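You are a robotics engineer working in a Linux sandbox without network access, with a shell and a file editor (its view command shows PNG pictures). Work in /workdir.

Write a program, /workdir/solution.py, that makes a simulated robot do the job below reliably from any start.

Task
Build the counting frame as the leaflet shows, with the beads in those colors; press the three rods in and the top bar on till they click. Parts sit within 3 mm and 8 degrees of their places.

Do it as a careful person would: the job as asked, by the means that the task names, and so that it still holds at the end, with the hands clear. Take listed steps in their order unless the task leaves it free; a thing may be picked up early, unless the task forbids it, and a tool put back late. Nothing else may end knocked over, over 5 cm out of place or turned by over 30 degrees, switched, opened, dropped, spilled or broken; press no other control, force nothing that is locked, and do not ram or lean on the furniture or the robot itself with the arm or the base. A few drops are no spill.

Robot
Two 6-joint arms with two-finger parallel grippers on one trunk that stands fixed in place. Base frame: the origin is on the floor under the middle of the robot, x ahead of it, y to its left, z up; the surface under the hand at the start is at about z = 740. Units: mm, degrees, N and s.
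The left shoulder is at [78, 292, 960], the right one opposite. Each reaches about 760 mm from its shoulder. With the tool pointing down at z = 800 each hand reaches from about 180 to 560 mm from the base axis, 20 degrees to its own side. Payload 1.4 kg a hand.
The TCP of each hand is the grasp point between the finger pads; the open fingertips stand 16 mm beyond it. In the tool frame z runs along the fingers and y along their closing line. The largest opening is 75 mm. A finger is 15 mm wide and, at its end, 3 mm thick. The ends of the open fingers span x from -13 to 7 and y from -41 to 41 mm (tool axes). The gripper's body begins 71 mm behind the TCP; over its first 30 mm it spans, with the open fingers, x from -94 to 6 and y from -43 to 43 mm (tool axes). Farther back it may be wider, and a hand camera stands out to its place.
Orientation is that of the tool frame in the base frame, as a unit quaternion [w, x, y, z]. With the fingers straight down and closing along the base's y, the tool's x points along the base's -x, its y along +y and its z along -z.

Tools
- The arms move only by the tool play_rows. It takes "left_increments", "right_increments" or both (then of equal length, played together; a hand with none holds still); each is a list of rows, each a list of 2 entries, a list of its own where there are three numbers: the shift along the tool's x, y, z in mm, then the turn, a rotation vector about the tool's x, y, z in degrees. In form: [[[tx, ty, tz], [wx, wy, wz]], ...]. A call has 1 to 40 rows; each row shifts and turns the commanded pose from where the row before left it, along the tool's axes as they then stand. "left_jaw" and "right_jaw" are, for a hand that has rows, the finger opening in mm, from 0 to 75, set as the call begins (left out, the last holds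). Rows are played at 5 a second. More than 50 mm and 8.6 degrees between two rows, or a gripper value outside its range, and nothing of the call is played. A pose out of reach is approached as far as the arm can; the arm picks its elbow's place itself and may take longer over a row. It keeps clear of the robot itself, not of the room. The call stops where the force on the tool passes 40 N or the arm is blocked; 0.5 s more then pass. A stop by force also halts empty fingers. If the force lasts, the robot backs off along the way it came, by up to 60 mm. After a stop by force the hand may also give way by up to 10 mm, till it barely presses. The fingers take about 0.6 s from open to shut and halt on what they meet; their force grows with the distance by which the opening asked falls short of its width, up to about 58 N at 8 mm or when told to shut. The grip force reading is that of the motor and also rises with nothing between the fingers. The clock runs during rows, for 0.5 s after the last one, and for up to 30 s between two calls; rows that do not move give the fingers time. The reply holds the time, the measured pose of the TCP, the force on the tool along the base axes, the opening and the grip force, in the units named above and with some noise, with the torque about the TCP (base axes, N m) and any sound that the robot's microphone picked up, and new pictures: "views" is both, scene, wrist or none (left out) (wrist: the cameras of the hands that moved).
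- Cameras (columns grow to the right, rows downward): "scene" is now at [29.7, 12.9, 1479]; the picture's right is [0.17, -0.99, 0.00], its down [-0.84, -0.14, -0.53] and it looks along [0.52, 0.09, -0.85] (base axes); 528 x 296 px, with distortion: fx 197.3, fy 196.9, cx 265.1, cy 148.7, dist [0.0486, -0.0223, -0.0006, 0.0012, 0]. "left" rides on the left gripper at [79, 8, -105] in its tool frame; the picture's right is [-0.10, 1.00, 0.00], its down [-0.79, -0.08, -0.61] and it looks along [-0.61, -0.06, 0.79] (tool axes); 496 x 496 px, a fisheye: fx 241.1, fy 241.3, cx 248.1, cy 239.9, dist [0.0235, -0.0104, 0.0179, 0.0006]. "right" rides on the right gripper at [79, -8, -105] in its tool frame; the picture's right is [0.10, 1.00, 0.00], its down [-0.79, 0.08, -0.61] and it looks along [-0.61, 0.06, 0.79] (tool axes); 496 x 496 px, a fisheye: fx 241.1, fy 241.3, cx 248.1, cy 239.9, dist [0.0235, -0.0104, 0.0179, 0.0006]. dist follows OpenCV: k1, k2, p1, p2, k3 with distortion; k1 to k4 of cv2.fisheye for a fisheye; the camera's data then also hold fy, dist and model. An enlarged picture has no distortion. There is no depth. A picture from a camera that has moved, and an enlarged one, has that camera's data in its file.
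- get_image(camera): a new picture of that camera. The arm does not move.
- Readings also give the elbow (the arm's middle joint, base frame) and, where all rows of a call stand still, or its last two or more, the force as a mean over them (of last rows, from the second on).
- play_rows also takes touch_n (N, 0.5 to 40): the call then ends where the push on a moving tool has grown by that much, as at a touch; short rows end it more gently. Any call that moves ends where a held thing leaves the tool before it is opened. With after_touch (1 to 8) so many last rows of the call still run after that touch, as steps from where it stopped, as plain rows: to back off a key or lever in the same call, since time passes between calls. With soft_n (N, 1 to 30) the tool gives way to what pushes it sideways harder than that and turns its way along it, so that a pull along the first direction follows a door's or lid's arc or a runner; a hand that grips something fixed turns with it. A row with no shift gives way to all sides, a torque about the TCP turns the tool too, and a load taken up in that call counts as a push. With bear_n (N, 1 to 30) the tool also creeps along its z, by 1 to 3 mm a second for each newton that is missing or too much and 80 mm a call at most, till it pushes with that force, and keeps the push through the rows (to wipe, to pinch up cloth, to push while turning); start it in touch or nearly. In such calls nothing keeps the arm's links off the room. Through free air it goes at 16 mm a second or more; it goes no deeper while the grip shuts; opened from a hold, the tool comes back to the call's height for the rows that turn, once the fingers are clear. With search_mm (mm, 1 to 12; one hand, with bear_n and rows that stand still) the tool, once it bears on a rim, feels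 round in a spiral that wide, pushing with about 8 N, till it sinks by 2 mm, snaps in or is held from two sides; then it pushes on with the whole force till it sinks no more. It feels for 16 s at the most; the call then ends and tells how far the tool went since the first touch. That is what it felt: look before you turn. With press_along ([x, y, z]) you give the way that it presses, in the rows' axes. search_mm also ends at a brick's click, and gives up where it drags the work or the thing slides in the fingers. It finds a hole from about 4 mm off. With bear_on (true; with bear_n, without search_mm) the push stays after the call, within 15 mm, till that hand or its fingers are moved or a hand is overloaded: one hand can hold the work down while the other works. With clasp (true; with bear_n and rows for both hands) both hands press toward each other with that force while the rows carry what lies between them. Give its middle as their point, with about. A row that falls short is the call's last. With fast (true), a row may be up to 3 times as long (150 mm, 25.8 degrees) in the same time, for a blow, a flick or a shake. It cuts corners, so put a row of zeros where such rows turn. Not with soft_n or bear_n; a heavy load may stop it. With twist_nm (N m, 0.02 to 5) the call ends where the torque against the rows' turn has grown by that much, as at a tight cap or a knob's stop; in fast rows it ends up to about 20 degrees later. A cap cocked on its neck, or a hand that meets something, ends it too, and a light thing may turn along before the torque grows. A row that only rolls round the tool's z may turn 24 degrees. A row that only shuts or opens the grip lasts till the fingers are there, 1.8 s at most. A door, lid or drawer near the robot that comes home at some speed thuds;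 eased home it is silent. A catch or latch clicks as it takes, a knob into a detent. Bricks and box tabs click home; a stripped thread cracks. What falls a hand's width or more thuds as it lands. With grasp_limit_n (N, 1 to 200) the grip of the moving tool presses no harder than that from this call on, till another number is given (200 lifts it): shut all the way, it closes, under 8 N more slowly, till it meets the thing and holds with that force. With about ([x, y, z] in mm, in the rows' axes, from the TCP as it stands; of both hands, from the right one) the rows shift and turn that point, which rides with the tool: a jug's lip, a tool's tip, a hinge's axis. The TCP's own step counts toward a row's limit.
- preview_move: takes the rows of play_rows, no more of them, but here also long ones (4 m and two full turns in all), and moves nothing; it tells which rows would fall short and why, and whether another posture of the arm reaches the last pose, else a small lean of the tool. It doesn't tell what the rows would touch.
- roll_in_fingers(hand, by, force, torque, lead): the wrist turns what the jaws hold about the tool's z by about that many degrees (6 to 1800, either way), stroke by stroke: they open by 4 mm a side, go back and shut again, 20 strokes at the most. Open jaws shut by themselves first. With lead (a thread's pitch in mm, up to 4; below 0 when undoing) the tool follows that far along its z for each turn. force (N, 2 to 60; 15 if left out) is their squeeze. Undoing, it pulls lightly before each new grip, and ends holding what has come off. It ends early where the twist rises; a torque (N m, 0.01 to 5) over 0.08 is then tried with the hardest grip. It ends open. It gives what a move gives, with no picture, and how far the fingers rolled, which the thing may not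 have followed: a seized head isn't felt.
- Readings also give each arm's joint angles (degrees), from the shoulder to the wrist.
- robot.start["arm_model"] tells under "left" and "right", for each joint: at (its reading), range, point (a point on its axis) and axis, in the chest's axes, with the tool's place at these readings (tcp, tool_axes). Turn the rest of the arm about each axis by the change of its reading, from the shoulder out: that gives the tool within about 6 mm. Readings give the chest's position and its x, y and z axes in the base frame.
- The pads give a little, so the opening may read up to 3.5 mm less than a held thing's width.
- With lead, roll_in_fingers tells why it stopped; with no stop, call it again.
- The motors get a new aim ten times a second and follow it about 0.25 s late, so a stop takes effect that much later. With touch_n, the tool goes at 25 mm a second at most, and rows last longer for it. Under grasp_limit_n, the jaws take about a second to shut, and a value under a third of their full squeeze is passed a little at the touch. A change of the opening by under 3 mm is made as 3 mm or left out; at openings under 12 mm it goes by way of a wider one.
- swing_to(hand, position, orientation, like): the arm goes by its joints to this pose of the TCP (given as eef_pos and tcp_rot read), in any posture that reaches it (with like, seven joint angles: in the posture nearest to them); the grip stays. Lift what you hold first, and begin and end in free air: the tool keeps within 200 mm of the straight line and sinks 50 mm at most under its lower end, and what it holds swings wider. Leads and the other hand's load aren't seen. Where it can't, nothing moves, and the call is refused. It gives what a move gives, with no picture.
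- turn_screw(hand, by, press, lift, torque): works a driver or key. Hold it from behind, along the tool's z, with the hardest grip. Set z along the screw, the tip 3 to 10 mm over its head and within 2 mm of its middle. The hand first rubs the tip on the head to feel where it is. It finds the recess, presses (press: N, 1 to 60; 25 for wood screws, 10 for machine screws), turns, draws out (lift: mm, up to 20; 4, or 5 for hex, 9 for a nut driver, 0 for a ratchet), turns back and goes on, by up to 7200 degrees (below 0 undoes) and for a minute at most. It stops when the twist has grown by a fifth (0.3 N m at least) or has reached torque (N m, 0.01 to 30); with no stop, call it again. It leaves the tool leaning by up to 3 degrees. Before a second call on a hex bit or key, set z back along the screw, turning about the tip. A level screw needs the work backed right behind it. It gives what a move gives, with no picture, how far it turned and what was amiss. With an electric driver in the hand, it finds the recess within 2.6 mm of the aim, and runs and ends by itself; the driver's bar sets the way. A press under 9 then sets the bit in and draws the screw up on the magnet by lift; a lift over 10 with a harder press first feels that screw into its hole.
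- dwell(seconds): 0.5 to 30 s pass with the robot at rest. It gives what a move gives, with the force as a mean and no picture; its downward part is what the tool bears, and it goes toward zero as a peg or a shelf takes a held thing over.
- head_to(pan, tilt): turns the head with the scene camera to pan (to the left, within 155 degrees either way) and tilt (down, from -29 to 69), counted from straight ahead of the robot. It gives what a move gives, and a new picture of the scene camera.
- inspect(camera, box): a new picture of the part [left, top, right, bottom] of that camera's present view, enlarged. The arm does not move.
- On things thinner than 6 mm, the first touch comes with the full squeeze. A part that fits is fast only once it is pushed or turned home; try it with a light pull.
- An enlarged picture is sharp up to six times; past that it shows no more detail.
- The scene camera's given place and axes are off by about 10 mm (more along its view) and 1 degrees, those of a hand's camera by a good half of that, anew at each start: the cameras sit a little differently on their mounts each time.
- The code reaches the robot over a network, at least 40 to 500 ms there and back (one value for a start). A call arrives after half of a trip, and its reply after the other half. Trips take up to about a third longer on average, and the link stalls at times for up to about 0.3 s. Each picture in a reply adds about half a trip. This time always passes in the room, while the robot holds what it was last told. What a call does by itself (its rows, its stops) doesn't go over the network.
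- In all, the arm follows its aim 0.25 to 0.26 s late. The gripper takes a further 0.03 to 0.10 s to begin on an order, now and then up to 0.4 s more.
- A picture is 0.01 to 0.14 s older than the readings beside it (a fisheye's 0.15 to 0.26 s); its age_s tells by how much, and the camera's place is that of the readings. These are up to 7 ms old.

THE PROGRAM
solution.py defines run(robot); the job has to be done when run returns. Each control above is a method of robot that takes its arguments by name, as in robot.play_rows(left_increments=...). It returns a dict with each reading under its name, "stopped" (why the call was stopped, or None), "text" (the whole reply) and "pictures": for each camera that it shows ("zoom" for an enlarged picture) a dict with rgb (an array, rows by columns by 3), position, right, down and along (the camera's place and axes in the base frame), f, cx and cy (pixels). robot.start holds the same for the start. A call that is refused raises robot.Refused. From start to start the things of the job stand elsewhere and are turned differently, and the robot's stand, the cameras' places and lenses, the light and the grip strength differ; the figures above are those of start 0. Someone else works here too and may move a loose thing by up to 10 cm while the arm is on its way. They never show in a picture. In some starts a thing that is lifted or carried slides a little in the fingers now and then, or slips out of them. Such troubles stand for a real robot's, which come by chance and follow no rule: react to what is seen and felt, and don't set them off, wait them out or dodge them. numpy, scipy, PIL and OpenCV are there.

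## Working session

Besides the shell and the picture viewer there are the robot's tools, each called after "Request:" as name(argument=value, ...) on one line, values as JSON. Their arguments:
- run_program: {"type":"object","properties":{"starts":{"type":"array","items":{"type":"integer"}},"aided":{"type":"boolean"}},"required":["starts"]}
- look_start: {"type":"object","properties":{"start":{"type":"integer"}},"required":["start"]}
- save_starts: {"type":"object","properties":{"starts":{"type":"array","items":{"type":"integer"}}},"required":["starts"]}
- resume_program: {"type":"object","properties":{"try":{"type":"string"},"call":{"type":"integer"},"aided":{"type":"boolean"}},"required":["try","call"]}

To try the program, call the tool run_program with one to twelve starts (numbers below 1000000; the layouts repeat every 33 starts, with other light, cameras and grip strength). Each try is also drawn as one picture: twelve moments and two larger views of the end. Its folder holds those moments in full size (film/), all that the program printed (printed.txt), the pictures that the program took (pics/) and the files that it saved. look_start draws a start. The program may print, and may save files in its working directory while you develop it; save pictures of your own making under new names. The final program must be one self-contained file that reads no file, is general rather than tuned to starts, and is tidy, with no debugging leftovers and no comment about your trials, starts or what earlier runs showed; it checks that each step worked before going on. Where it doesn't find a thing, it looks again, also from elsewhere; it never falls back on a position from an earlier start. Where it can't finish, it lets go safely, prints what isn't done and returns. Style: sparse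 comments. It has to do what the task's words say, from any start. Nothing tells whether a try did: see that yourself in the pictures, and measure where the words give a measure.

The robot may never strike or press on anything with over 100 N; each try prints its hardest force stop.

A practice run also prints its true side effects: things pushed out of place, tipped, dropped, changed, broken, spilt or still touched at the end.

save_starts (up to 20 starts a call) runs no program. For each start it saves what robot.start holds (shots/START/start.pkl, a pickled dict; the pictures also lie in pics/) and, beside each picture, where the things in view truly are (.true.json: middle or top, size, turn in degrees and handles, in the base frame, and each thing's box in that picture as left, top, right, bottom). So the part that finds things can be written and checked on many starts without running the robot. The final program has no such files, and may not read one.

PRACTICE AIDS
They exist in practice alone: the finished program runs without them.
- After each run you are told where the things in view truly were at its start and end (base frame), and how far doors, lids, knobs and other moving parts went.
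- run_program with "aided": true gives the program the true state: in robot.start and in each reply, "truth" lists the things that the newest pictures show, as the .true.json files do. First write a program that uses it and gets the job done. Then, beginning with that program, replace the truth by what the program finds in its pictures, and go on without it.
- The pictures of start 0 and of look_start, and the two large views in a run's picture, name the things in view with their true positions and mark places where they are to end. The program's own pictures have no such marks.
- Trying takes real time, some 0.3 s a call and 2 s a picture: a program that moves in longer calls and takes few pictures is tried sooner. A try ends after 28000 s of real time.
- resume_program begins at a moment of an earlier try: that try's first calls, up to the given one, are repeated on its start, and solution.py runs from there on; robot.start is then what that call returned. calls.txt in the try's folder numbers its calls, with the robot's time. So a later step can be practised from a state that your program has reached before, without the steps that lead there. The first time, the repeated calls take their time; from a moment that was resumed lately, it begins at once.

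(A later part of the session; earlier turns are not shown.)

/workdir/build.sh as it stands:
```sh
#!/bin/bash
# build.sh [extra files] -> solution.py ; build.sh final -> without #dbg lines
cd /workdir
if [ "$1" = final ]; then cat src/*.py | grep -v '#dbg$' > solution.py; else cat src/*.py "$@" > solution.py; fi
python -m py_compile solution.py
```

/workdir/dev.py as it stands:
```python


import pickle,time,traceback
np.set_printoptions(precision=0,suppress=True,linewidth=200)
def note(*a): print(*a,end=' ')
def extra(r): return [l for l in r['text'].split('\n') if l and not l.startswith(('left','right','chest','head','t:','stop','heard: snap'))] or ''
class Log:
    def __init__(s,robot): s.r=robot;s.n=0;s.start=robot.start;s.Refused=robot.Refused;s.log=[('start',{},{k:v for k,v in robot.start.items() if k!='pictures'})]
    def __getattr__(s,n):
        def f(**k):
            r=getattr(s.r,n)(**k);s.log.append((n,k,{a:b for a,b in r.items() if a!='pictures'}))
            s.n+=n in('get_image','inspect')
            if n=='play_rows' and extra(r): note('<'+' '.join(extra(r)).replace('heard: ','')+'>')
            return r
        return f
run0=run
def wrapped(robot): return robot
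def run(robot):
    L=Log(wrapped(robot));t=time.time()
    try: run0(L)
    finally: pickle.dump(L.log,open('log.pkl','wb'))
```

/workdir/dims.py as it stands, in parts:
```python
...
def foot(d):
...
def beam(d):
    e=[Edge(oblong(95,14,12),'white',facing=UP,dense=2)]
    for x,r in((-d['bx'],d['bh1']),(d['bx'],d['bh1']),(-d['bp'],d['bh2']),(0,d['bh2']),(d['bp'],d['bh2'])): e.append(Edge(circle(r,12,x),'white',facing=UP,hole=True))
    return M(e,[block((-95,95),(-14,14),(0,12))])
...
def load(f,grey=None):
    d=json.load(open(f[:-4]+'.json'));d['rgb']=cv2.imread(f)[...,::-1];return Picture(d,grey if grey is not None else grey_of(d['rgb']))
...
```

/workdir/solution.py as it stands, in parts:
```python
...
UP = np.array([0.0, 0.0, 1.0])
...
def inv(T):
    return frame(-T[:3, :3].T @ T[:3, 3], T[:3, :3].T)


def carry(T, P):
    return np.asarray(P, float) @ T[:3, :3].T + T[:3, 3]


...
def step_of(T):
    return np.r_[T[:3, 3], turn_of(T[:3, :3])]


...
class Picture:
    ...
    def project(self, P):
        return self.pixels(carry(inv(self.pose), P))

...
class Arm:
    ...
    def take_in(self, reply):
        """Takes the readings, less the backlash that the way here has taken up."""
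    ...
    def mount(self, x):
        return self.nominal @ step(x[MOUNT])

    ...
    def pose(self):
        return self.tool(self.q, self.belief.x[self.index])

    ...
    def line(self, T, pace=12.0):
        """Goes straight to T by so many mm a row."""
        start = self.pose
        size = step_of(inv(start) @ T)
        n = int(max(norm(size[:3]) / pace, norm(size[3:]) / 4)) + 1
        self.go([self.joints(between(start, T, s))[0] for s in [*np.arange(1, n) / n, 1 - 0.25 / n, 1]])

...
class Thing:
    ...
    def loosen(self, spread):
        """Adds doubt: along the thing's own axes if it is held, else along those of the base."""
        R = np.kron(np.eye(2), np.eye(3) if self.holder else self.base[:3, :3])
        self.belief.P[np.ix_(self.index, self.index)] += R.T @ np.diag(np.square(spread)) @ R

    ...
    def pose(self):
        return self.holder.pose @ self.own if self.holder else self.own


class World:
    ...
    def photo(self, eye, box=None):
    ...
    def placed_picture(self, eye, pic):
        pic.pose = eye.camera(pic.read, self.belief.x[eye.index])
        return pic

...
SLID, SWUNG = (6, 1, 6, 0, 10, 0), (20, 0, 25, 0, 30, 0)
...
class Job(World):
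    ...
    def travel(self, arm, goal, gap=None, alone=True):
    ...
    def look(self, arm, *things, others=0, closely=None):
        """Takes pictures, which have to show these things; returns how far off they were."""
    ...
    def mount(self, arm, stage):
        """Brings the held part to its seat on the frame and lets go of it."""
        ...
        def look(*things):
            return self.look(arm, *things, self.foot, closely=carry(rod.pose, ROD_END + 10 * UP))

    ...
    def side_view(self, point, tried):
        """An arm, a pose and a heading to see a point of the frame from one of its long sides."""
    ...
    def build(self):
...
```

```bash
cd /workdir && export OMP_NUM_THREADS=1 OPENBLAS_NUM_THREADS=1 && (python rep.py runs/036_start163 > /dev/null & python rep.py runs/036_start229 > /dev/null; wait); ls runs/036_start163/st | sed -n '50,90p' | tr '\n' ' '; sed -n '355,372p' runs/035_start163/calls.txt | tr '\n' ';'; echo; sed -n '358,400p' runs/036_start163/calls.txt | tr '\n' ';'; cat lg.py
```

```text
p074_fetch.pkl p074_look.pkl p075_look.pkl p077_look.pkl p079_fetch.pkl p079_look.pkl p080_look.pkl p082_look.pkl p084_fetch.pkl p084_look.pkl p085_look.pkl p087_look.pkl p089_fetch.pkl p089_look.pkl p090_look.pkl p092_look.pkl p094_fetch.pkl p094_look.pkl p095_look.pkl p097_look.pkl p099_fetch.pkl p099_look.pkl p100_survey.pkl p107_fetch.pkl p107_look.pkl p108_look.pkl p110_look.pkl p111_fetch.pkl p111_look.pkl p112_look.pkl p114_look.pkl p116_fetch.pkl p116_look.pkl p117_look.pkl p119_look.pkl p121_look.pkl p123_fetch.pkl p123_look.pkl p124_look.pkl p126_look.pkl p128_fetch.pkl 355 740.5 s play_rows;356 742.6 s play_rows;357 747.5 s play_rows;358 747.7 s get_image;359 748.0 s inspect;360 756.5 s play_rows;361 756.7 s get_image;362 759.2 s play_rows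;363 759.4 s get_image;364 761.0 s play_rows;365 762.9 s play_rows;366 764.2 s play_rows;367 765.9 s play_rows;368 768.0 s play_rows;369 771.5 s play_rows;370 771.7 s get_image;371 772.0 s inspect;372 774.0 s play_rows;
358 681.8 s get_image;359 682.1 s inspect;360 683.8 s play_rows;361 686.3 s play_rows;362 688.0 s play_rows;363 689.3 s play_rows;364 691.6 s play_rows;365 696.3 s play_rows;366 696.4 s get_image;367 696.9 s inspect;368 704.0 s play_rows;369 704.2 s get_image;370 705.9 s play_rows;371 707.8 s play_rows;372 709.5 s play_rows;373 711.1 s play_rows;374 712.4 s play_rows;375 713.7 s play_rows;376 715.2 s play_rows;377 716.5 s play_rows;378 723.0 s play_rows;379 723.1 s get_image;380 723.4 s inspect;381 723.6 s inspect;382 723.9 s inspect;383 724.2 s inspect;384 724.6 s inspect;385 724.8 s inspect;386 733.8 s play_rows;387 734.0 s get_image;388 735.7 s play_rows;389 737.6 s play_rows;390 739.2 s play_rows;391 741.3 s play_rows;392 745.2 s play_rows;393 745.4 s get_image;394 745.8 s inspect;395 747.7 s play_rows;396 749.0 s play_rows;397 750.3 s play_rows;398 752.6 s play_rows;399 754.5 s play_rows;400 756.0 s play_rows;# lg.py RUN lo hi : readings per call
import pickle,sys,numpy as np
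np.set_printoptions(precision=1,suppress=True,linewidth=200)
L=pickle.load(open(f'runs/{sys.argv[1]}/log.pkl','rb'));p=0
for i,(n,k,r) in enumerate(L):
    p+=n in('get_image','inspect')
    if int(sys.argv[2])<=i<=int(sys.argv[3]):
        if n=='play_rows':
            h='right' if 'right_increments' in k else 'left'
            print(i,r['t'],h[0],len(k[h+'_increments']),k.get(h+'_jaw',''),np.array(r[h+'_eef_pos']),np.array(r[h+'_force']).round(),r[h+'_gripper_width'],r.get('heard',''))
        elif k.get('camera')!='scene' or n=='get_image': print(i,n,k.get('camera'),'p',p)
```

```bash
cd /workdir && export OMP_NUM_THREADS=1 OPENBLAS_NUM_THREADS=1 && cat > mkres.py <<'E'
# mkres.py STATE.pkl body.py : solution.py = src + dev + a pickled job state + body(job, robot), for resume_program
import sys,base64,zlib,subprocess
blob=base64.b64encode(zlib.compress(open(sys.argv[1],'rb').read(),9)).decode()
open('tmp/res.py','w').write('''
import base64,zlib,io
BLOB="%s"
class Un(pickle.Unpickler):
    def find_class(s,m,n): return globals()[n] if m=='__main__' else super().find_class(m,n)
def run0(robot):
    job=Un(io.BytesIO(zlib.decompress(base64.b64decode(BLOB)))).load()[0];job.robot=robot;job.pics=[]
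    for a in job.arms:
        a.robot=robot;lead=a.command-a.q;a.trail=[];a.take_in(robot.start);a.command=a.q+lead
    body(job,robot)
'''%blob+open(sys.argv[2]).read())
subprocess.run(['./build.sh','dev.py','tmp/res.py']);print(len(blob))
E
cat > diag1.py <<'E'
def body(job,robot):
    np.set_printoptions(precision=1)
    L,arm=job.arms;beam=arm.held;beam.loosen(SLID);job.trouble=None
    def show(tag): print(tag,f'p{robot.n}','own',step_of(beam.own),'rel',step_of(inv(job.foot.pose)@beam.pose),'F',np.array(arm.reply['right_force']),'gap',arm.gap)
    low=job.lower;lp=job.look_past;n=[0]
    def look_past(*a):
        r=lp(*a);show('look');return r
    def lower(*a):
        ok=low(*a);show(f'\nlower {a[-1]} {ok}')
        job.photo(arm);job.photo(arm,(168,0,328,160));job.photo(arm,(168,120,328,280))
        w=job.photo(job.head);c=w.project(beam.pose[:3,3]-40*UP);job.photo(job.head,np.r_[c-(44,25),c+(44,25)])
        return ok
    job.lower,job.look_past=lower,look_past
    try: job.mount(arm,('beam',1,0));print('mounted')
    except Trouble as e: print(e)
    arm.line(arm.way_out[0]) if arm.way_out else None
    arm.way_out=None;job.busy=L;tried=[]
    for _ in range(3):
        point=carry(job.foot.pose,(0,0,130));a,T,yaw=job.side_view(point,tried);tried.append(yaw)
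        job.travel(a,T);job.look(a,job.foot,closely=point);print('side',a.name,robot.n,(inv(job.placed_picture(a,job.pics[0]).pose)@job.foot.pose).round(5).tolist())
E
python mkres.py runs/036_start163/st/p108_look.pkl diag1.py
```

```text
229284
```

Request:
resume_program(try="035_start163", call=369)

```text
start 163: the program ran to its end; ended at 908 s after 101 calls; force stops 0; side effects: abacus beam is still touched; picture: runs/037_start163/film.png
truly, at the start (base frame, mm): counting frame foot middle [494.0, -144.0, 816.0], turned -88.0 degrees; red bead middle [392.0, 61.0, 748.0], turned -42.0 degrees; red bead middle [483.0, 38.0, 748.0], turned -37.0 degrees; red bead middle [391.0, -433.0, 748.0], turned -155.0 degrees; red bead middle [311.0, -114.0, 748.0], turned -59.0 degrees; blue bead middle [614.0, -21.0, 748.0], turned 120.0 degrees; blue bead middle [308.0, -358.0, 748.0], turned -177.0 degrees; blue bead middle [505.0, 128.0, 748.0], turned -76.0 degrees; blue bead middle [422.0, 124.0, 748.0], turned -17.0 degrees; green bead middle [436.0, -373.0, 748.0], turned -162.0 degrees; green bead middle [298.0, -191.0, 748.0], turned -54.0 degrees; green bead middle [448.0, -294.0, 748.0], turned 106.0 degrees; green bead middle [330.0, 58.0, 748.0], turned 75.0 degrees; yellow bead middle [606.0, -138.0, 748.0], turned 84.0 degrees; yellow bead middle [256.0, 74.0, 748.0], turned 50.0 degrees; yellow bead middle [307.0, 208.0, 748.0], turned -149.0 degrees
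truly, at the end (base frame, mm): counting frame foot middle [493.0, -144.0, 816.0], turned -88.0 degrees; red bead middle [491.0, -101.0, 788.0], turned 0.0 degrees; red bead middle [492.0, -101.0, 820.0], turned 11.0 degrees; red bead middle [491.0, -102.0, 772.0], turned -41.0 degrees; red bead middle [491.0, -101.0, 804.0], turned 5.0 degrees; blue bead middle [493.0, -144.0, 820.0], turned 127.0 degrees; blue bead middle [493.0, -144.0, 772.0], turned -59.0 degrees; blue bead middle [492.0, -143.0, 804.0], turned -118.0 degrees; blue bead middle [493.0, -144.0, 788.0], turned 20.0 degrees; green bead middle [494.0, -185.0, 788.0], turned -59.0 degrees; green bead middle [494.0, -186.0, 804.0], turned -5.0 degrees; green bead middle [494.0, -186.0, 820.0], turned -168.0 degrees; green bead middle [495.0, -186.0, 772.0], turned 112.0 degrees; yellow bead middle [606.0, -138.0, 748.0], turned 84.0 degrees; yellow bead middle [256.0, 74.0, 748.0], turned 50.0 degrees; yellow bead middle [307.0, 208.0, 748.0], turned -149.0 degrees
look p2 own [   0.2   -0.    13.9    0.1 -169.6    0. ] rel [  -0.5   -0.8  169.6    0.7   -0.9 -179.7] F [5.5 1.8 0. ] gap 27.2
n n n n n n stuck10 
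lower 35.0 False p2 own [   0.2   -0.    13.9    0.1 -169.6    0. ] rel [  -1.7    0.6  147.9   -0.3    0.8 -179.9] F [3.8 2.  8. ] gap 27.2
look p9 own [   0.3   -0.    13.8    0.1 -166.8    0.1] rel [   0.6   -3.1  164.6    4.5   -1.1 -179.8] F [-4.6 -0.3 -2.6] gap 27.2
n n n n n n n n stuck6 
lower 35.0 False p9 own [   0.3   -0.    13.8    0.1 -166.8    0.1] rel [  1.4  -3.  151.9  -1.1   0.4 179.9] F [0.7 0.7 8.9] gap 27.2
look p16 own [   0.2   -0.1   13.4    0.1 -164.8    0.1] rel [ -0.7   0.5 168.7  -3.    0.  180. ] F [-4.4 -1.7 -2.2] gap 27.2
n n n n n n n n stuck5 
lower 35.0 False p16 own [   0.2   -0.1   13.4    0.1 -164.8    0.1] rel [   0.1    4.6  153.    -0.6    3.5 -179.6] F [3.7 0.5 9.1] gap 27.2
look p23 own [   0.2   -0.    13.6   -0.  -161.8    0.3] rel [  -0.4   -1.3  166.8    4.4   -1.  -179.8] F [-4.3 -1.6 -1.5] gap 27.2
n n n n n n n n stuck6 
lower 35.0 False p23 own [   0.2   -0.    13.6   -0.  -161.8    0.3] rel [ -0.1   3.3 152.2   0.3  -1.9 179.8] F [3.  0.9 6.2] gap 27.2
the beam part doesn't go on
side left 30 [[-0.9693, 0.23556, 0.07045, -11.56358], [0.09555, 0.09688, 0.9907, -157.42131], [0.22654, 0.96702, -0.11642, 217.9941], [0.0, 0.0, 0.0, 1.0]]
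side left 32 [[-0.7199, 0.69112, 0.06402, -8.41149], [0.12521, 0.03858, 0.99138, -161.32211], [0.68269, 0.72171, -0.11431, 221.06213], [0.0, 0.0, 0.0, 1.0]]
side right 34 [[-0.91366, -0.39947, -0.07516, 12.22981], [-0.11655, 0.08031, 0.98993, -156.55069], [-0.38941, 0.91322, -0.11994, 207.62886], [0.0, 0.0, 0.0, 1.0]]
```

```bash
cd /workdir && ls && ls runs/037_start163 runs/037_start163/pics && cat runs/037_start163/printed.txt | head -100 && cat diag1.py
```

```text
__pycache__
a_.py
an1.py
an10.py
an11.py
an12.py
an13.py
an14.py
an15.py
an16.py
an17.py
an18.py
an2.py
an20.py
an21.py
an22.py
an23.py
an24.py
an25.py
an26.py
an27.py
an28.py
an29.py
an3.py
an30.py
an31.py
an32.py
an4.py
an40.py
an41.py
an42.py
an43.py
an44.py
an5.py
an50.py
an51.py
an52.py
an53.py
an54.py
an55.py
an56.py
an57.py
an58.py
an59.py
an6.py
an60.py
an61.py
an62.py
an63.py
an64.py
an65.py
an66.py
an67.py
an68.py
an69.py
an7.py
an8.py
an9.py
b2.py
bench.py
blind.py
build.sh
cal.py
cmds.py
dev.py
diag1.py
dims.py
dims2.py
drop.py
dry.py
e1.py
e10.py
e2.py
e3.py
e4.py
e5.py
e6.py
e7.py
e8.py
e9.py
e_.py
ed.py
exp_cal.py
explib.py
fing.py
fr.py
kin.py
kin0.py
lg.py
lint.py
mk.sh
mkres.py
mont.py
near.py
off.py
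pics
pl.py
pl2.py
rep.py
rods.py
runs
seats.py
shares.py
shots
solution.py
src
src_018
src_023
src_027
src_028
src_030
src_031
src_032
src_033
src_034
src_035
start0
surv.py
sv.py
t1.py
t2.py
t3.py
t4.py
t5.py
t6.py
t7.py
tmp
tr.py
v.py
v2.py
v3.py
v4.py
xl.py
runs/037_start163:
calls.txt
film
film.png
log.pkl
pics
printed.txt
solution.py

runs/037_start163/pics:
418_right.json
418_right.png
419_zoom.json
419_zoom.png
434_right.json
434_right.png
435_zoom.json
435_zoom.png
436_zoom.json
436_zoom.png
437_scene.json
437_scene.png
438_zoom.json
438_zoom.png
440_right.json
440_right.png
441_zoom.json
441_zoom.png
456_right.json
456_right.png
457_zoom.json
457_zoom.png
458_zoom.json
458_zoom.png
459_scene.json
459_scene.png
460_zoom.json
460_zoom.png
462_right.json
462_right.png
463_zoom.json
463_zoom.png
478_right.json
478_right.png
479_zoom.json
479_zoom.png
480_zoom.json
480_zoom.png
481_scene.json
481_scene.png
482_zoom.json
482_zoom.png
484_right.json
484_right.png
485_zoom.json
485_zoom.png
500_right.json
500_right.png
501_zoom.json
501_zoom.png
502_zoom.json
502_zoom.png
503_scene.json
503_scene.png
504_zoom.json
504_zoom.png
509_left.json
509_left.png
510_zoom.json
510_zoom.png
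512_left.json
512_left.png
513_zoom.json
513_zoom.png
516_right.json
516_right.png
517_zoom.json
517_zoom.png
look p2 own [   0.2   -0.    13.9    0.1 -169.6    0. ] rel [  -0.5   -0.8  169.6    0.7   -0.9 -179.7] F [5.5 1.8 0. ] gap 27.2
n n n n n n stuck10 
lower 35.0 False p2 own [   0.2   -0.    13.9    0.1 -169.6    0. ] rel [  -1.7    0.6  147.9   -0.3    0.8 -179.9] F [3.8 2.  8. ] gap 27.2
look p9 own [   0.3   -0.    13.8    0.1 -166.8    0.1] rel [   0.6   -3.1  164.6    4.5   -1.1 -179.8] F [-4.6 -0.3 -2.6] gap 27.2
n n n n n n n n stuck6 
lower 35.0 False p9 own [   0.3   -0.    13.8    0.1 -166.8    0.1] rel [  1.4  -3.  151.9  -1.1   0.4 179.9] F [0.7 0.7 8.9] gap 27.2
look p16 own [   0.2   -0.1   13.4    0.1 -164.8    0.1] rel [ -0.7   0.5 168.7  -3.    0.  180. ] F [-4.4 -1.7 -2.2] gap 27.2
n n n n n n n n stuck5 
lower 35.0 False p16 own [   0.2   -0.1   13.4    0.1 -164.8    0.1] rel [   0.1    4.6  153.    -0.6    3.5 -179.6] F [3.7 0.5 9.1] gap 27.2
look p23 own [   0.2   -0.    13.6   -0.  -161.8    0.3] rel [  -0.4   -1.3  166.8    4.4   -1.  -179.8] F [-4.3 -1.6 -1.5] gap 27.2
n n n n n n n n stuck6 
lower 35.0 False p23 own [   0.2   -0.    13.6   -0.  -161.8    0.3] rel [ -0.1   3.3 152.2   0.3  -1.9 179.8] F [3.  0.9 6.2] gap 27.2
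the beam part doesn't go on
side left 30 [[-0.9693, 0.23556, 0.07045, -11.56358], [0.09555, 0.09688, 0.9907, -157.42131], [0.22654, 0.96702, -0.11642, 217.9941], [0.0, 0.0, 0.0, 1.0]]
side left 32 [[-0.7199, 0.69112, 0.06402, -8.41149], [0.12521, 0.03858, 0.99138, -161.32211], [0.68269, 0.72171, -0.11431, 221.06213], [0.0, 0.0, 0.0, 1.0]]
side right 34 [[-0.91366, -0.39947, -0.07516, 12.22981], [-0.11655, 0.08031, 0.98993, -156.55069], [-0.38941, 0.91322, -0.11994, 207.62886], [0.0, 0.0, 0.0, 1.0]]
def body(job,robot):
    np.set_printoptions(precision=1)
    L,arm=job.arms;beam=arm.held;beam.loosen(SLID);job.trouble=None
    def show(tag): print(tag,f'p{robot.n}','own',step_of(beam.own),'rel',step_of(inv(job.foot.pose)@beam.pose),'F',np.array(arm.reply['right_force']),'gap',arm.gap)
    low=job.lower;lp=job.look_past;n=[0]
    def look_past(*a):
        r=lp(*a);show('look');return r
    def lower(*a):
        ok=low(*a);show(f'\nlower {a[-1]} {ok}')
        job.photo(arm);job.photo(arm,(168,0,328,160));job.photo(arm,(168,120,328,280))
        w=job.photo(job.head);c=w.project(beam.pose[:3,3]-40*UP);job.photo(job.head,np.r_[c-(44,25),c+(44,25)])
        return ok
    job.lower,job.look_past=lower,look_past
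    try: job.mount(arm,('beam',1,0));print('mounted')
    except Trouble as e: print(e)
    arm.line(arm.way_out[0]) if arm.way_out else None
    arm.way_out=None;job.busy=L;tried=[]
    for _ in range(3):
        point=carry(job.foot.pose,(0,0,130));a,T,yaw=job.side_view(point,tried);tried.append(yaw)
        job.travel(a,T);job.look(a,job.foot,closely=point);print('side',a.name,robot.n,(inv(job.placed_picture(a,job.pics[0]).pose)@job.foot.pose).round(5).tolist())
```

```bash
cd /workdir && cat src/e_arm.py
```

```text
# ---------------------------------------------------------------- arms

DOWN = np.diag([-1.0, 1.0, -1.0])
UPPER, FORE, KINK = 264.0, np.hypot(245, 60), np.degrees(np.arctan2(60, 245))
LIMITS = np.array([[-148, 173], [-88, 118], [2, 155], [-88, 88], [2, 178], [-118, 118]], float)
FRICTION = np.array([[0.25, 0.17, 0.15, 0.36, 0.36, 0.33], [0, 0.068, 0.08, 0.23, 0.16, 0]])
BACKLASH = np.array([0.19, 0.08, 0.05, 0.06, 0.08, 0.12])
STIFFNESS = np.radians([80, 80, 80, 10, 10, 10])
STILL = [[0, 0, 0], [0, 0, 0]]
GIVE = 0.6  # mm by which the readings sink for each newton that the tool bears

# an arm's unknowns: joint offsets, sag under its weight, seat of its base and camera, and the rest
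OFFSETS, SAG, BASE, MOUNT, REST = (slice(i, i + 6) for i in range(0, 30, 6))
WOBBLE = np.array([0.7, 0.7, 0.7, 0.18, 0.18, 0.18])
ERROR_MEAN = np.r_[0, 0.4, 0.4, 0, 0, 0, 0, 0.05, -0.06, 0.6, 1.5, 0, 0, 0, -2, 0, -1.1, 0, np.zeros(12)]
ERROR_SPREAD = np.r_[1.5, 0.6, 0.8, 3.5, 2.5, 3, 0.01, 0.04, 0.1, 0.25, 0.5, 0.01,
                     18, 7, 5, 0.3, 0.4, 1.8, 4, 4, 8, 0.5, 0.5, 0.5, WOBBLE]
MOST_MISREAD = 9.0


class Trouble(Exception):
    """A step did not go as it should."""


def chain(hand, q):
    """The tool's pose, and the shoulder, elbow and two wrist points."""
    s = SIDE[hand]
    R = spin(2, -s * q[0])
    points = [np.array([60, 300 * s, 960]) + R[:, 0] * 20]
    for angle, link in ((q[1], (0, 0, UPPER)), (q[2] - 90, (245, 0, 60)), (q[3] - 90, (0, 0, -74))):
        R = R @ spin(1, angle)
        points.append(points[-1] + R @ link)
    R = R @ spin(0, s * (q[4] - 90)) @ spin(2, s * q[5])
    return frame(points[-1] + R @ (-44, 0, -166.3), R @ DOWN), points


def solve(hand, T):
    """Joint angles for a pose, and the reach to spare (below zero where there is none)."""
    s = SIDE[hand]
    w = T[:3, 3] - 166.3 * T[:3, 2] - 44 * T[:3, 0] - (60, 300 * s, 960)
    yaw = np.degrees(np.arctan2(w[1], w[0]))
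    M = spin(2, -yaw) @ T[:3, :3] @ DOWN
    pitch = np.arctan2(M[0, 2], M[2, 2])
    r, z = np.hypot(w[0], w[1]) - 20 + 74 * np.sin(pitch), w[2] + 74 * np.cos(pitch)
    span = np.hypot(r, z)
    d = np.clip(span, 30, UPPER + FORE - 1e-6)
    lift = np.degrees(np.arctan2(r, z) - np.arccos((UPPER**2 + d * d - FORE**2) / (2 * UPPER * d)))
    bend = 180 + KINK - np.degrees(np.arccos((UPPER**2 + FORE**2 - d * d) / (2 * UPPER * FORE)))
    q = np.array([-s * yaw, lift, bend, np.degrees(pitch) - lift - bend + 180,
                  90 - s * np.degrees(np.arcsin(np.clip(M[1, 2], -1, 1))),
                  s * np.degrees(np.arctan2(M[1, 0], M[1, 1]))])
    room = min((q - LIMITS[:, 0]).min(), (LIMITS[:, 1] - q).min())
    return q, min(UPPER + FORE - span, 4 * (room - 3))


def mechanics(hand, q, about=(0, 0, 0)):
    """A point of the tool, its motion for a degree of each joint, and the torques of the arm's weight."""
    T, p = chain(hand, q)
    s, point = SIDE[hand], carry(T, about)
    out = spin(2, -s * q[0])
    axes = np.array([-s * UP, *[out[:, 1]] * 3, s * out @ spin(1, q[1:4].sum() - 180)[:, 0], -s * T[:3, 2]])
    levers = np.cross(axes, point - np.array([(60, 300 * s, 960), *p, p[3]]))
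    masses = np.array([1.1, 0.95, 0.4, 0.9])[:, None] * 9.81e-3
    centres = np.array(p[1:] + [carry(T, (-44, 0, -130))])
    pitching = [((centres[i:] - p[i]) * masses[i:]).sum(0) @ out[:, 0] for i in range(3)]
    rolling = -s * masses[3, 0] * ((centres[3] - p[3]) @ out[:, 1])
    return point, np.hstack([np.radians(levers), axes]).T, np.array([0, *pitching, rolling, 0])


def misreading(hand, q, x):
    """How far the joints truly stand from their readings."""
    point, J, weight = mechanics(hand, q)
    shift, twist = np.split(x[BASE], 2)
    motion = np.r_[shift + np.cross(np.radians(twist), point - (60, 300 * SIDE[hand], 960)), twist]
    seated = np.linalg.solve(J.T @ J + 1e-4 * np.eye(6), J.T @ motion)
    return x[OFFSETS] + x[SAG] * weight + seated / max(1, np.abs(seated).max() / MOST_MISREAD)


def bending(hand, q, force, about):
    """How far past q the joints must aim for a point of the tool to push with this force."""
    return np.degrees(mechanics(hand, q, about)[1][:3].T @ force) / 1000 / STIFFNESS


def tool_turn(yaw, tilt):
    """Fingers down and closing level, leaning by tilt toward the heading yaw."""
    return spin(2, yaw) @ spin(1, -tilt) @ DOWN


def pose_read(reply, hand):
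    w, x, y, z = reply[hand + "_tcp_rot"]
    return frame(reply[hand + "_eef_pos"], Rotation.from_quat([x, y, z, w]).as_matrix())


class Belief:
    """One Gaussian over the errors of arms and cameras and the places of things."""

    def __init__(self):
        self.x, self.P = np.zeros(0), np.zeros((0, 0))

    def add(self, spread):
        n, k = len(self.x), len(spread)
        self.x, self.P = np.r_[self.x, np.zeros(k)], np.pad(self.P, (0, k))
        index = np.arange(n, n + k)
        self.forget(index, spread)
        return index

    def forget(self, index, spread, keep=0.0):
        self.x[index] *= keep
        self.P[index] *= keep
        self.P[:, index] *= keep
        self.P[index, index] += (1 - keep**2) * np.square(spread)

    def surprise(self, index, J, r):
        S = J @ self.P[np.ix_(index, index)] @ J.T + np.eye(len(r))
        return r @ np.linalg.solve(S, r)

    def update(self, index, J, r):
        """Takes in that J times the change of x[index] is r, with unit noise."""
        PJ = self.P[:, index] @ J.T
        K = PJ @ np.linalg.inv(J @ PJ[index] + np.eye(len(r)))
        self.x += K @ r
        self.P -= K @ PJ.T
        self.P = (self.P + self.P.T) / 2


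class Head:
    name, held, grey = "scene", None, None

    def __init__(self, belief):
        self.belief, self.index = belief, belief.add([7, 7, 14, 0.8, 0.8, 0.8])

    def camera(self, read, x):
        return read @ step(x)


class Arm:
    """One arm. Its poses are true ones: the readings put right by what the camera has shown."""

    def __init__(self, name, robot, belief):
        self.name, self.robot, self.belief = name, robot, belief
        self.index = belief.add(ERROR_SPREAD)
        belief.x[self.index] = ERROR_MEAN
        self.expect_true_ahead()
        self.nominal = inv(pose_read(robot.start, name)) @ camera_read(robot.start["pictures"][name])
        self.command = self.q = solve(name, pose_read(robot.start, name))[0]
        self.grey = self.held = self.goal = self.strain = self.way_out = None
        self.clicks = self.tries = 0
        self.lag, self.slack, self.trail = np.zeros(6), np.zeros(6), []
        self.take_in(robot.start)

    def expect_true_ahead(self):
        """The readings of the TCP are nearly true straight ahead of the shoulder."""
        for reach, z in ((300, 800), (440, 880)):
            T = frame((reach, 300 * SIDE[self.name], z), DOWN)
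            q, x = solve(self.name, T)[0], self.belief.x[self.index]
            J = [(self.tool(q, x + 0.01 * e) - self.tool(q, x))[:3, 3] / 0.01 for e in np.eye(len(x))]
            self.belief.update(self.index, np.transpose(J) / 2, (T - self.tool(q, x))[:3, 3] / 2)

    def take_in(self, reply):
        """Takes the readings, less the backlash that the way here has taken up."""
        q = solve(self.name, pose_read(reply, self.name))[0]
        trail = np.array([self.q + self.slack] + (self.trail or [q]))
        trail += np.outer(np.linspace(0, 1, len(trail)), q - trail[-1])
        for change in np.diff(trail, axis=0):
            self.slack = np.clip(self.slack + change, -BACKLASH, BACKLASH)
        self.belief.forget(self.index[REST], WOBBLE, np.exp(-norm(q - self.slack - self.q) / 25))
        self.q, self.reply, self.trail = q - self.slack, reply, []
        self.gap = max(reply[self.name + "_gripper_width"], 0.0)

    def tool(self, q, x):
        return chain(self.name, q + misreading(self.name, q, x))[0] @ step(x[REST])

    def camera(self, read, x):
        q = solve(self.name, read @ inv(self.nominal))[0] - self.slack
        return self.tool(q, x) @ self.mount(x)

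    def mount(self, x):
        return self.nominal @ step(x[MOUNT])

    @property
    def pose(self):
        return self.tool(self.q, self.belief.x[self.index])

    def joints(self, T, rounds=4):
        """The readings at which the tool truly is at T, and the reach to spare."""
        x = self.belief.x[self.index]
        true, spare = solve(self.name, T @ inv(step(x[REST])))
        q = true
        for _ in range(rounds if spare > -10 else 0):
            q = true - misreading(self.name, np.maximum(q, (-180, -180, KINK + 4, -180, 4, -180)), x)
        return q, min(spare, 4 * min((q - LIMITS[:, 0]).min() - 2, (LIMITS[:, 1] - q).min() - 2),
                      spare + 4 * min(min(q[2], true[2]) - KINK - 8, 0))

    def band(self, q):
        """How far the command leads each joint as it moves."""
        return BACKLASH + FRICTION[0] + FRICTION[1] * np.abs(mechanics(self.name, q)[2])

    def rows_through(self, qs, bends=None):
        """Rows through these readings, each led by the lag that friction will cause."""
        if self.strain is None:
            self.goal = self.q
        last, rows = chain(self.name, self.command)[0], []
        for i, q in enumerate(qs):
            band = self.band(q)
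            self.lag = np.clip(self.lag + 4 * (q - self.goal), -band, band)
            self.goal, self.strain = q, None if bends is None else bends[i]
            self.command = q + self.lag + (0 if bends is None else bends[i])
            self.trail.append(q)
            aim = chain(self.name, self.command)[0]
            size = step_of(inv(last) @ aim)
            n = int(max(norm(size[:3]) / 48, norm(size[3:]) / 8.3)) + 1
            for T in [between(last, aim, (k + 1) / n) for k in range(n)]:
                v = step_of(inv(last) @ T)
                rows.append([v[:3].tolist(), v[3:].tolist()])
                last = T
        return rows

    def go(self, qs, jaw=None, free=False):
        """Moves through these readings; what it misses by corrects the idea of the commanded pose."""
        self.play(self.rows_through(qs) + [STILL] * (3 if free else 1), jaw)
        short, band = self.goal - self.q, self.band(self.goal)
        gross = free * (short - np.clip(short, -band - 0.2, band + 0.2))
        fine = (short - gross) * (np.abs(self.lag) > band - 0.02)
        size = norm(mechanics(self.name, self.q)[1][:3] @ fine)
        self.command = self.command - gross - 0.35 * fine / max(1, size / 5)

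    def press(self, stages, about=(0, 0, 0)):
        """Goes through stages of pose, force at a point of the tool, and rows to get there."""
        q = self.q if self.strain is None else self.goal
        bend, qs, bends = np.zeros(6) if self.strain is None else self.strain, [], []
        for T, force, rows in stages:
            q1 = self.joints(T)[0]
            bend1 = bending(self.name, q1, np.array(force, float), about)
            qs += list(np.linspace(q, q1, rows + 1)[1:])
            bends += list(np.linspace(bend, bend1, rows + 1)[1:])
            q, bend = q1, bend1
        self.play(self.rows_through(qs, bends))

    def play(self, rows, jaw=None):
        options = {} if jaw is None else {self.name + "_jaw": float(np.clip(jaw, 0, 75))}
        for i in range(0, len(rows), 40):
            reply = self.robot.play_rows(**{self.name + "_increments": rows[i:i + 40]}, **options)
            self.clicks += any(sound in str(reply.get("heard")) for sound in ("click", "snap"))
            why = reply["stopped"] or next((v for key, v in reply.items() if "out of reach" in key), None)
            if why:
                self.trail = []
                self.take_in(reply)
                self.command, self.lag, self.strain = self.q, np.zeros(6), None
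                raise Trouble(f"the {self.name} arm stopped: {why}")
        self.take_in(reply)

    def wait(self, rows=3, jaw=None):
        self.play([STILL] * rows, jaw)

    def line(self, T, pace=12.0):
        """Goes straight to T by so many mm a row."""
        start = self.pose
        size = step_of(inv(start) @ T)
        n = int(max(norm(size[:3]) / pace, norm(size[3:]) / 4)) + 1
        self.go([self.joints(between(start, T, s))[0] for s in [*np.arange(1, n) / n, 1 - 0.25 / n, 1]])

    def bearing(self):
        """The upward force on the tool, as a mean at rest."""
        self.wait(4)
        return self.reply[self.name + "_force"][2]

    def grips(self, thing):
        return -4.5 < self.gap - WIDTH[thing.shape] < 2.5

    def miss(self, T, about=(0, 0, 0)):
        return carry(T, about) - carry(self.pose, about)
```

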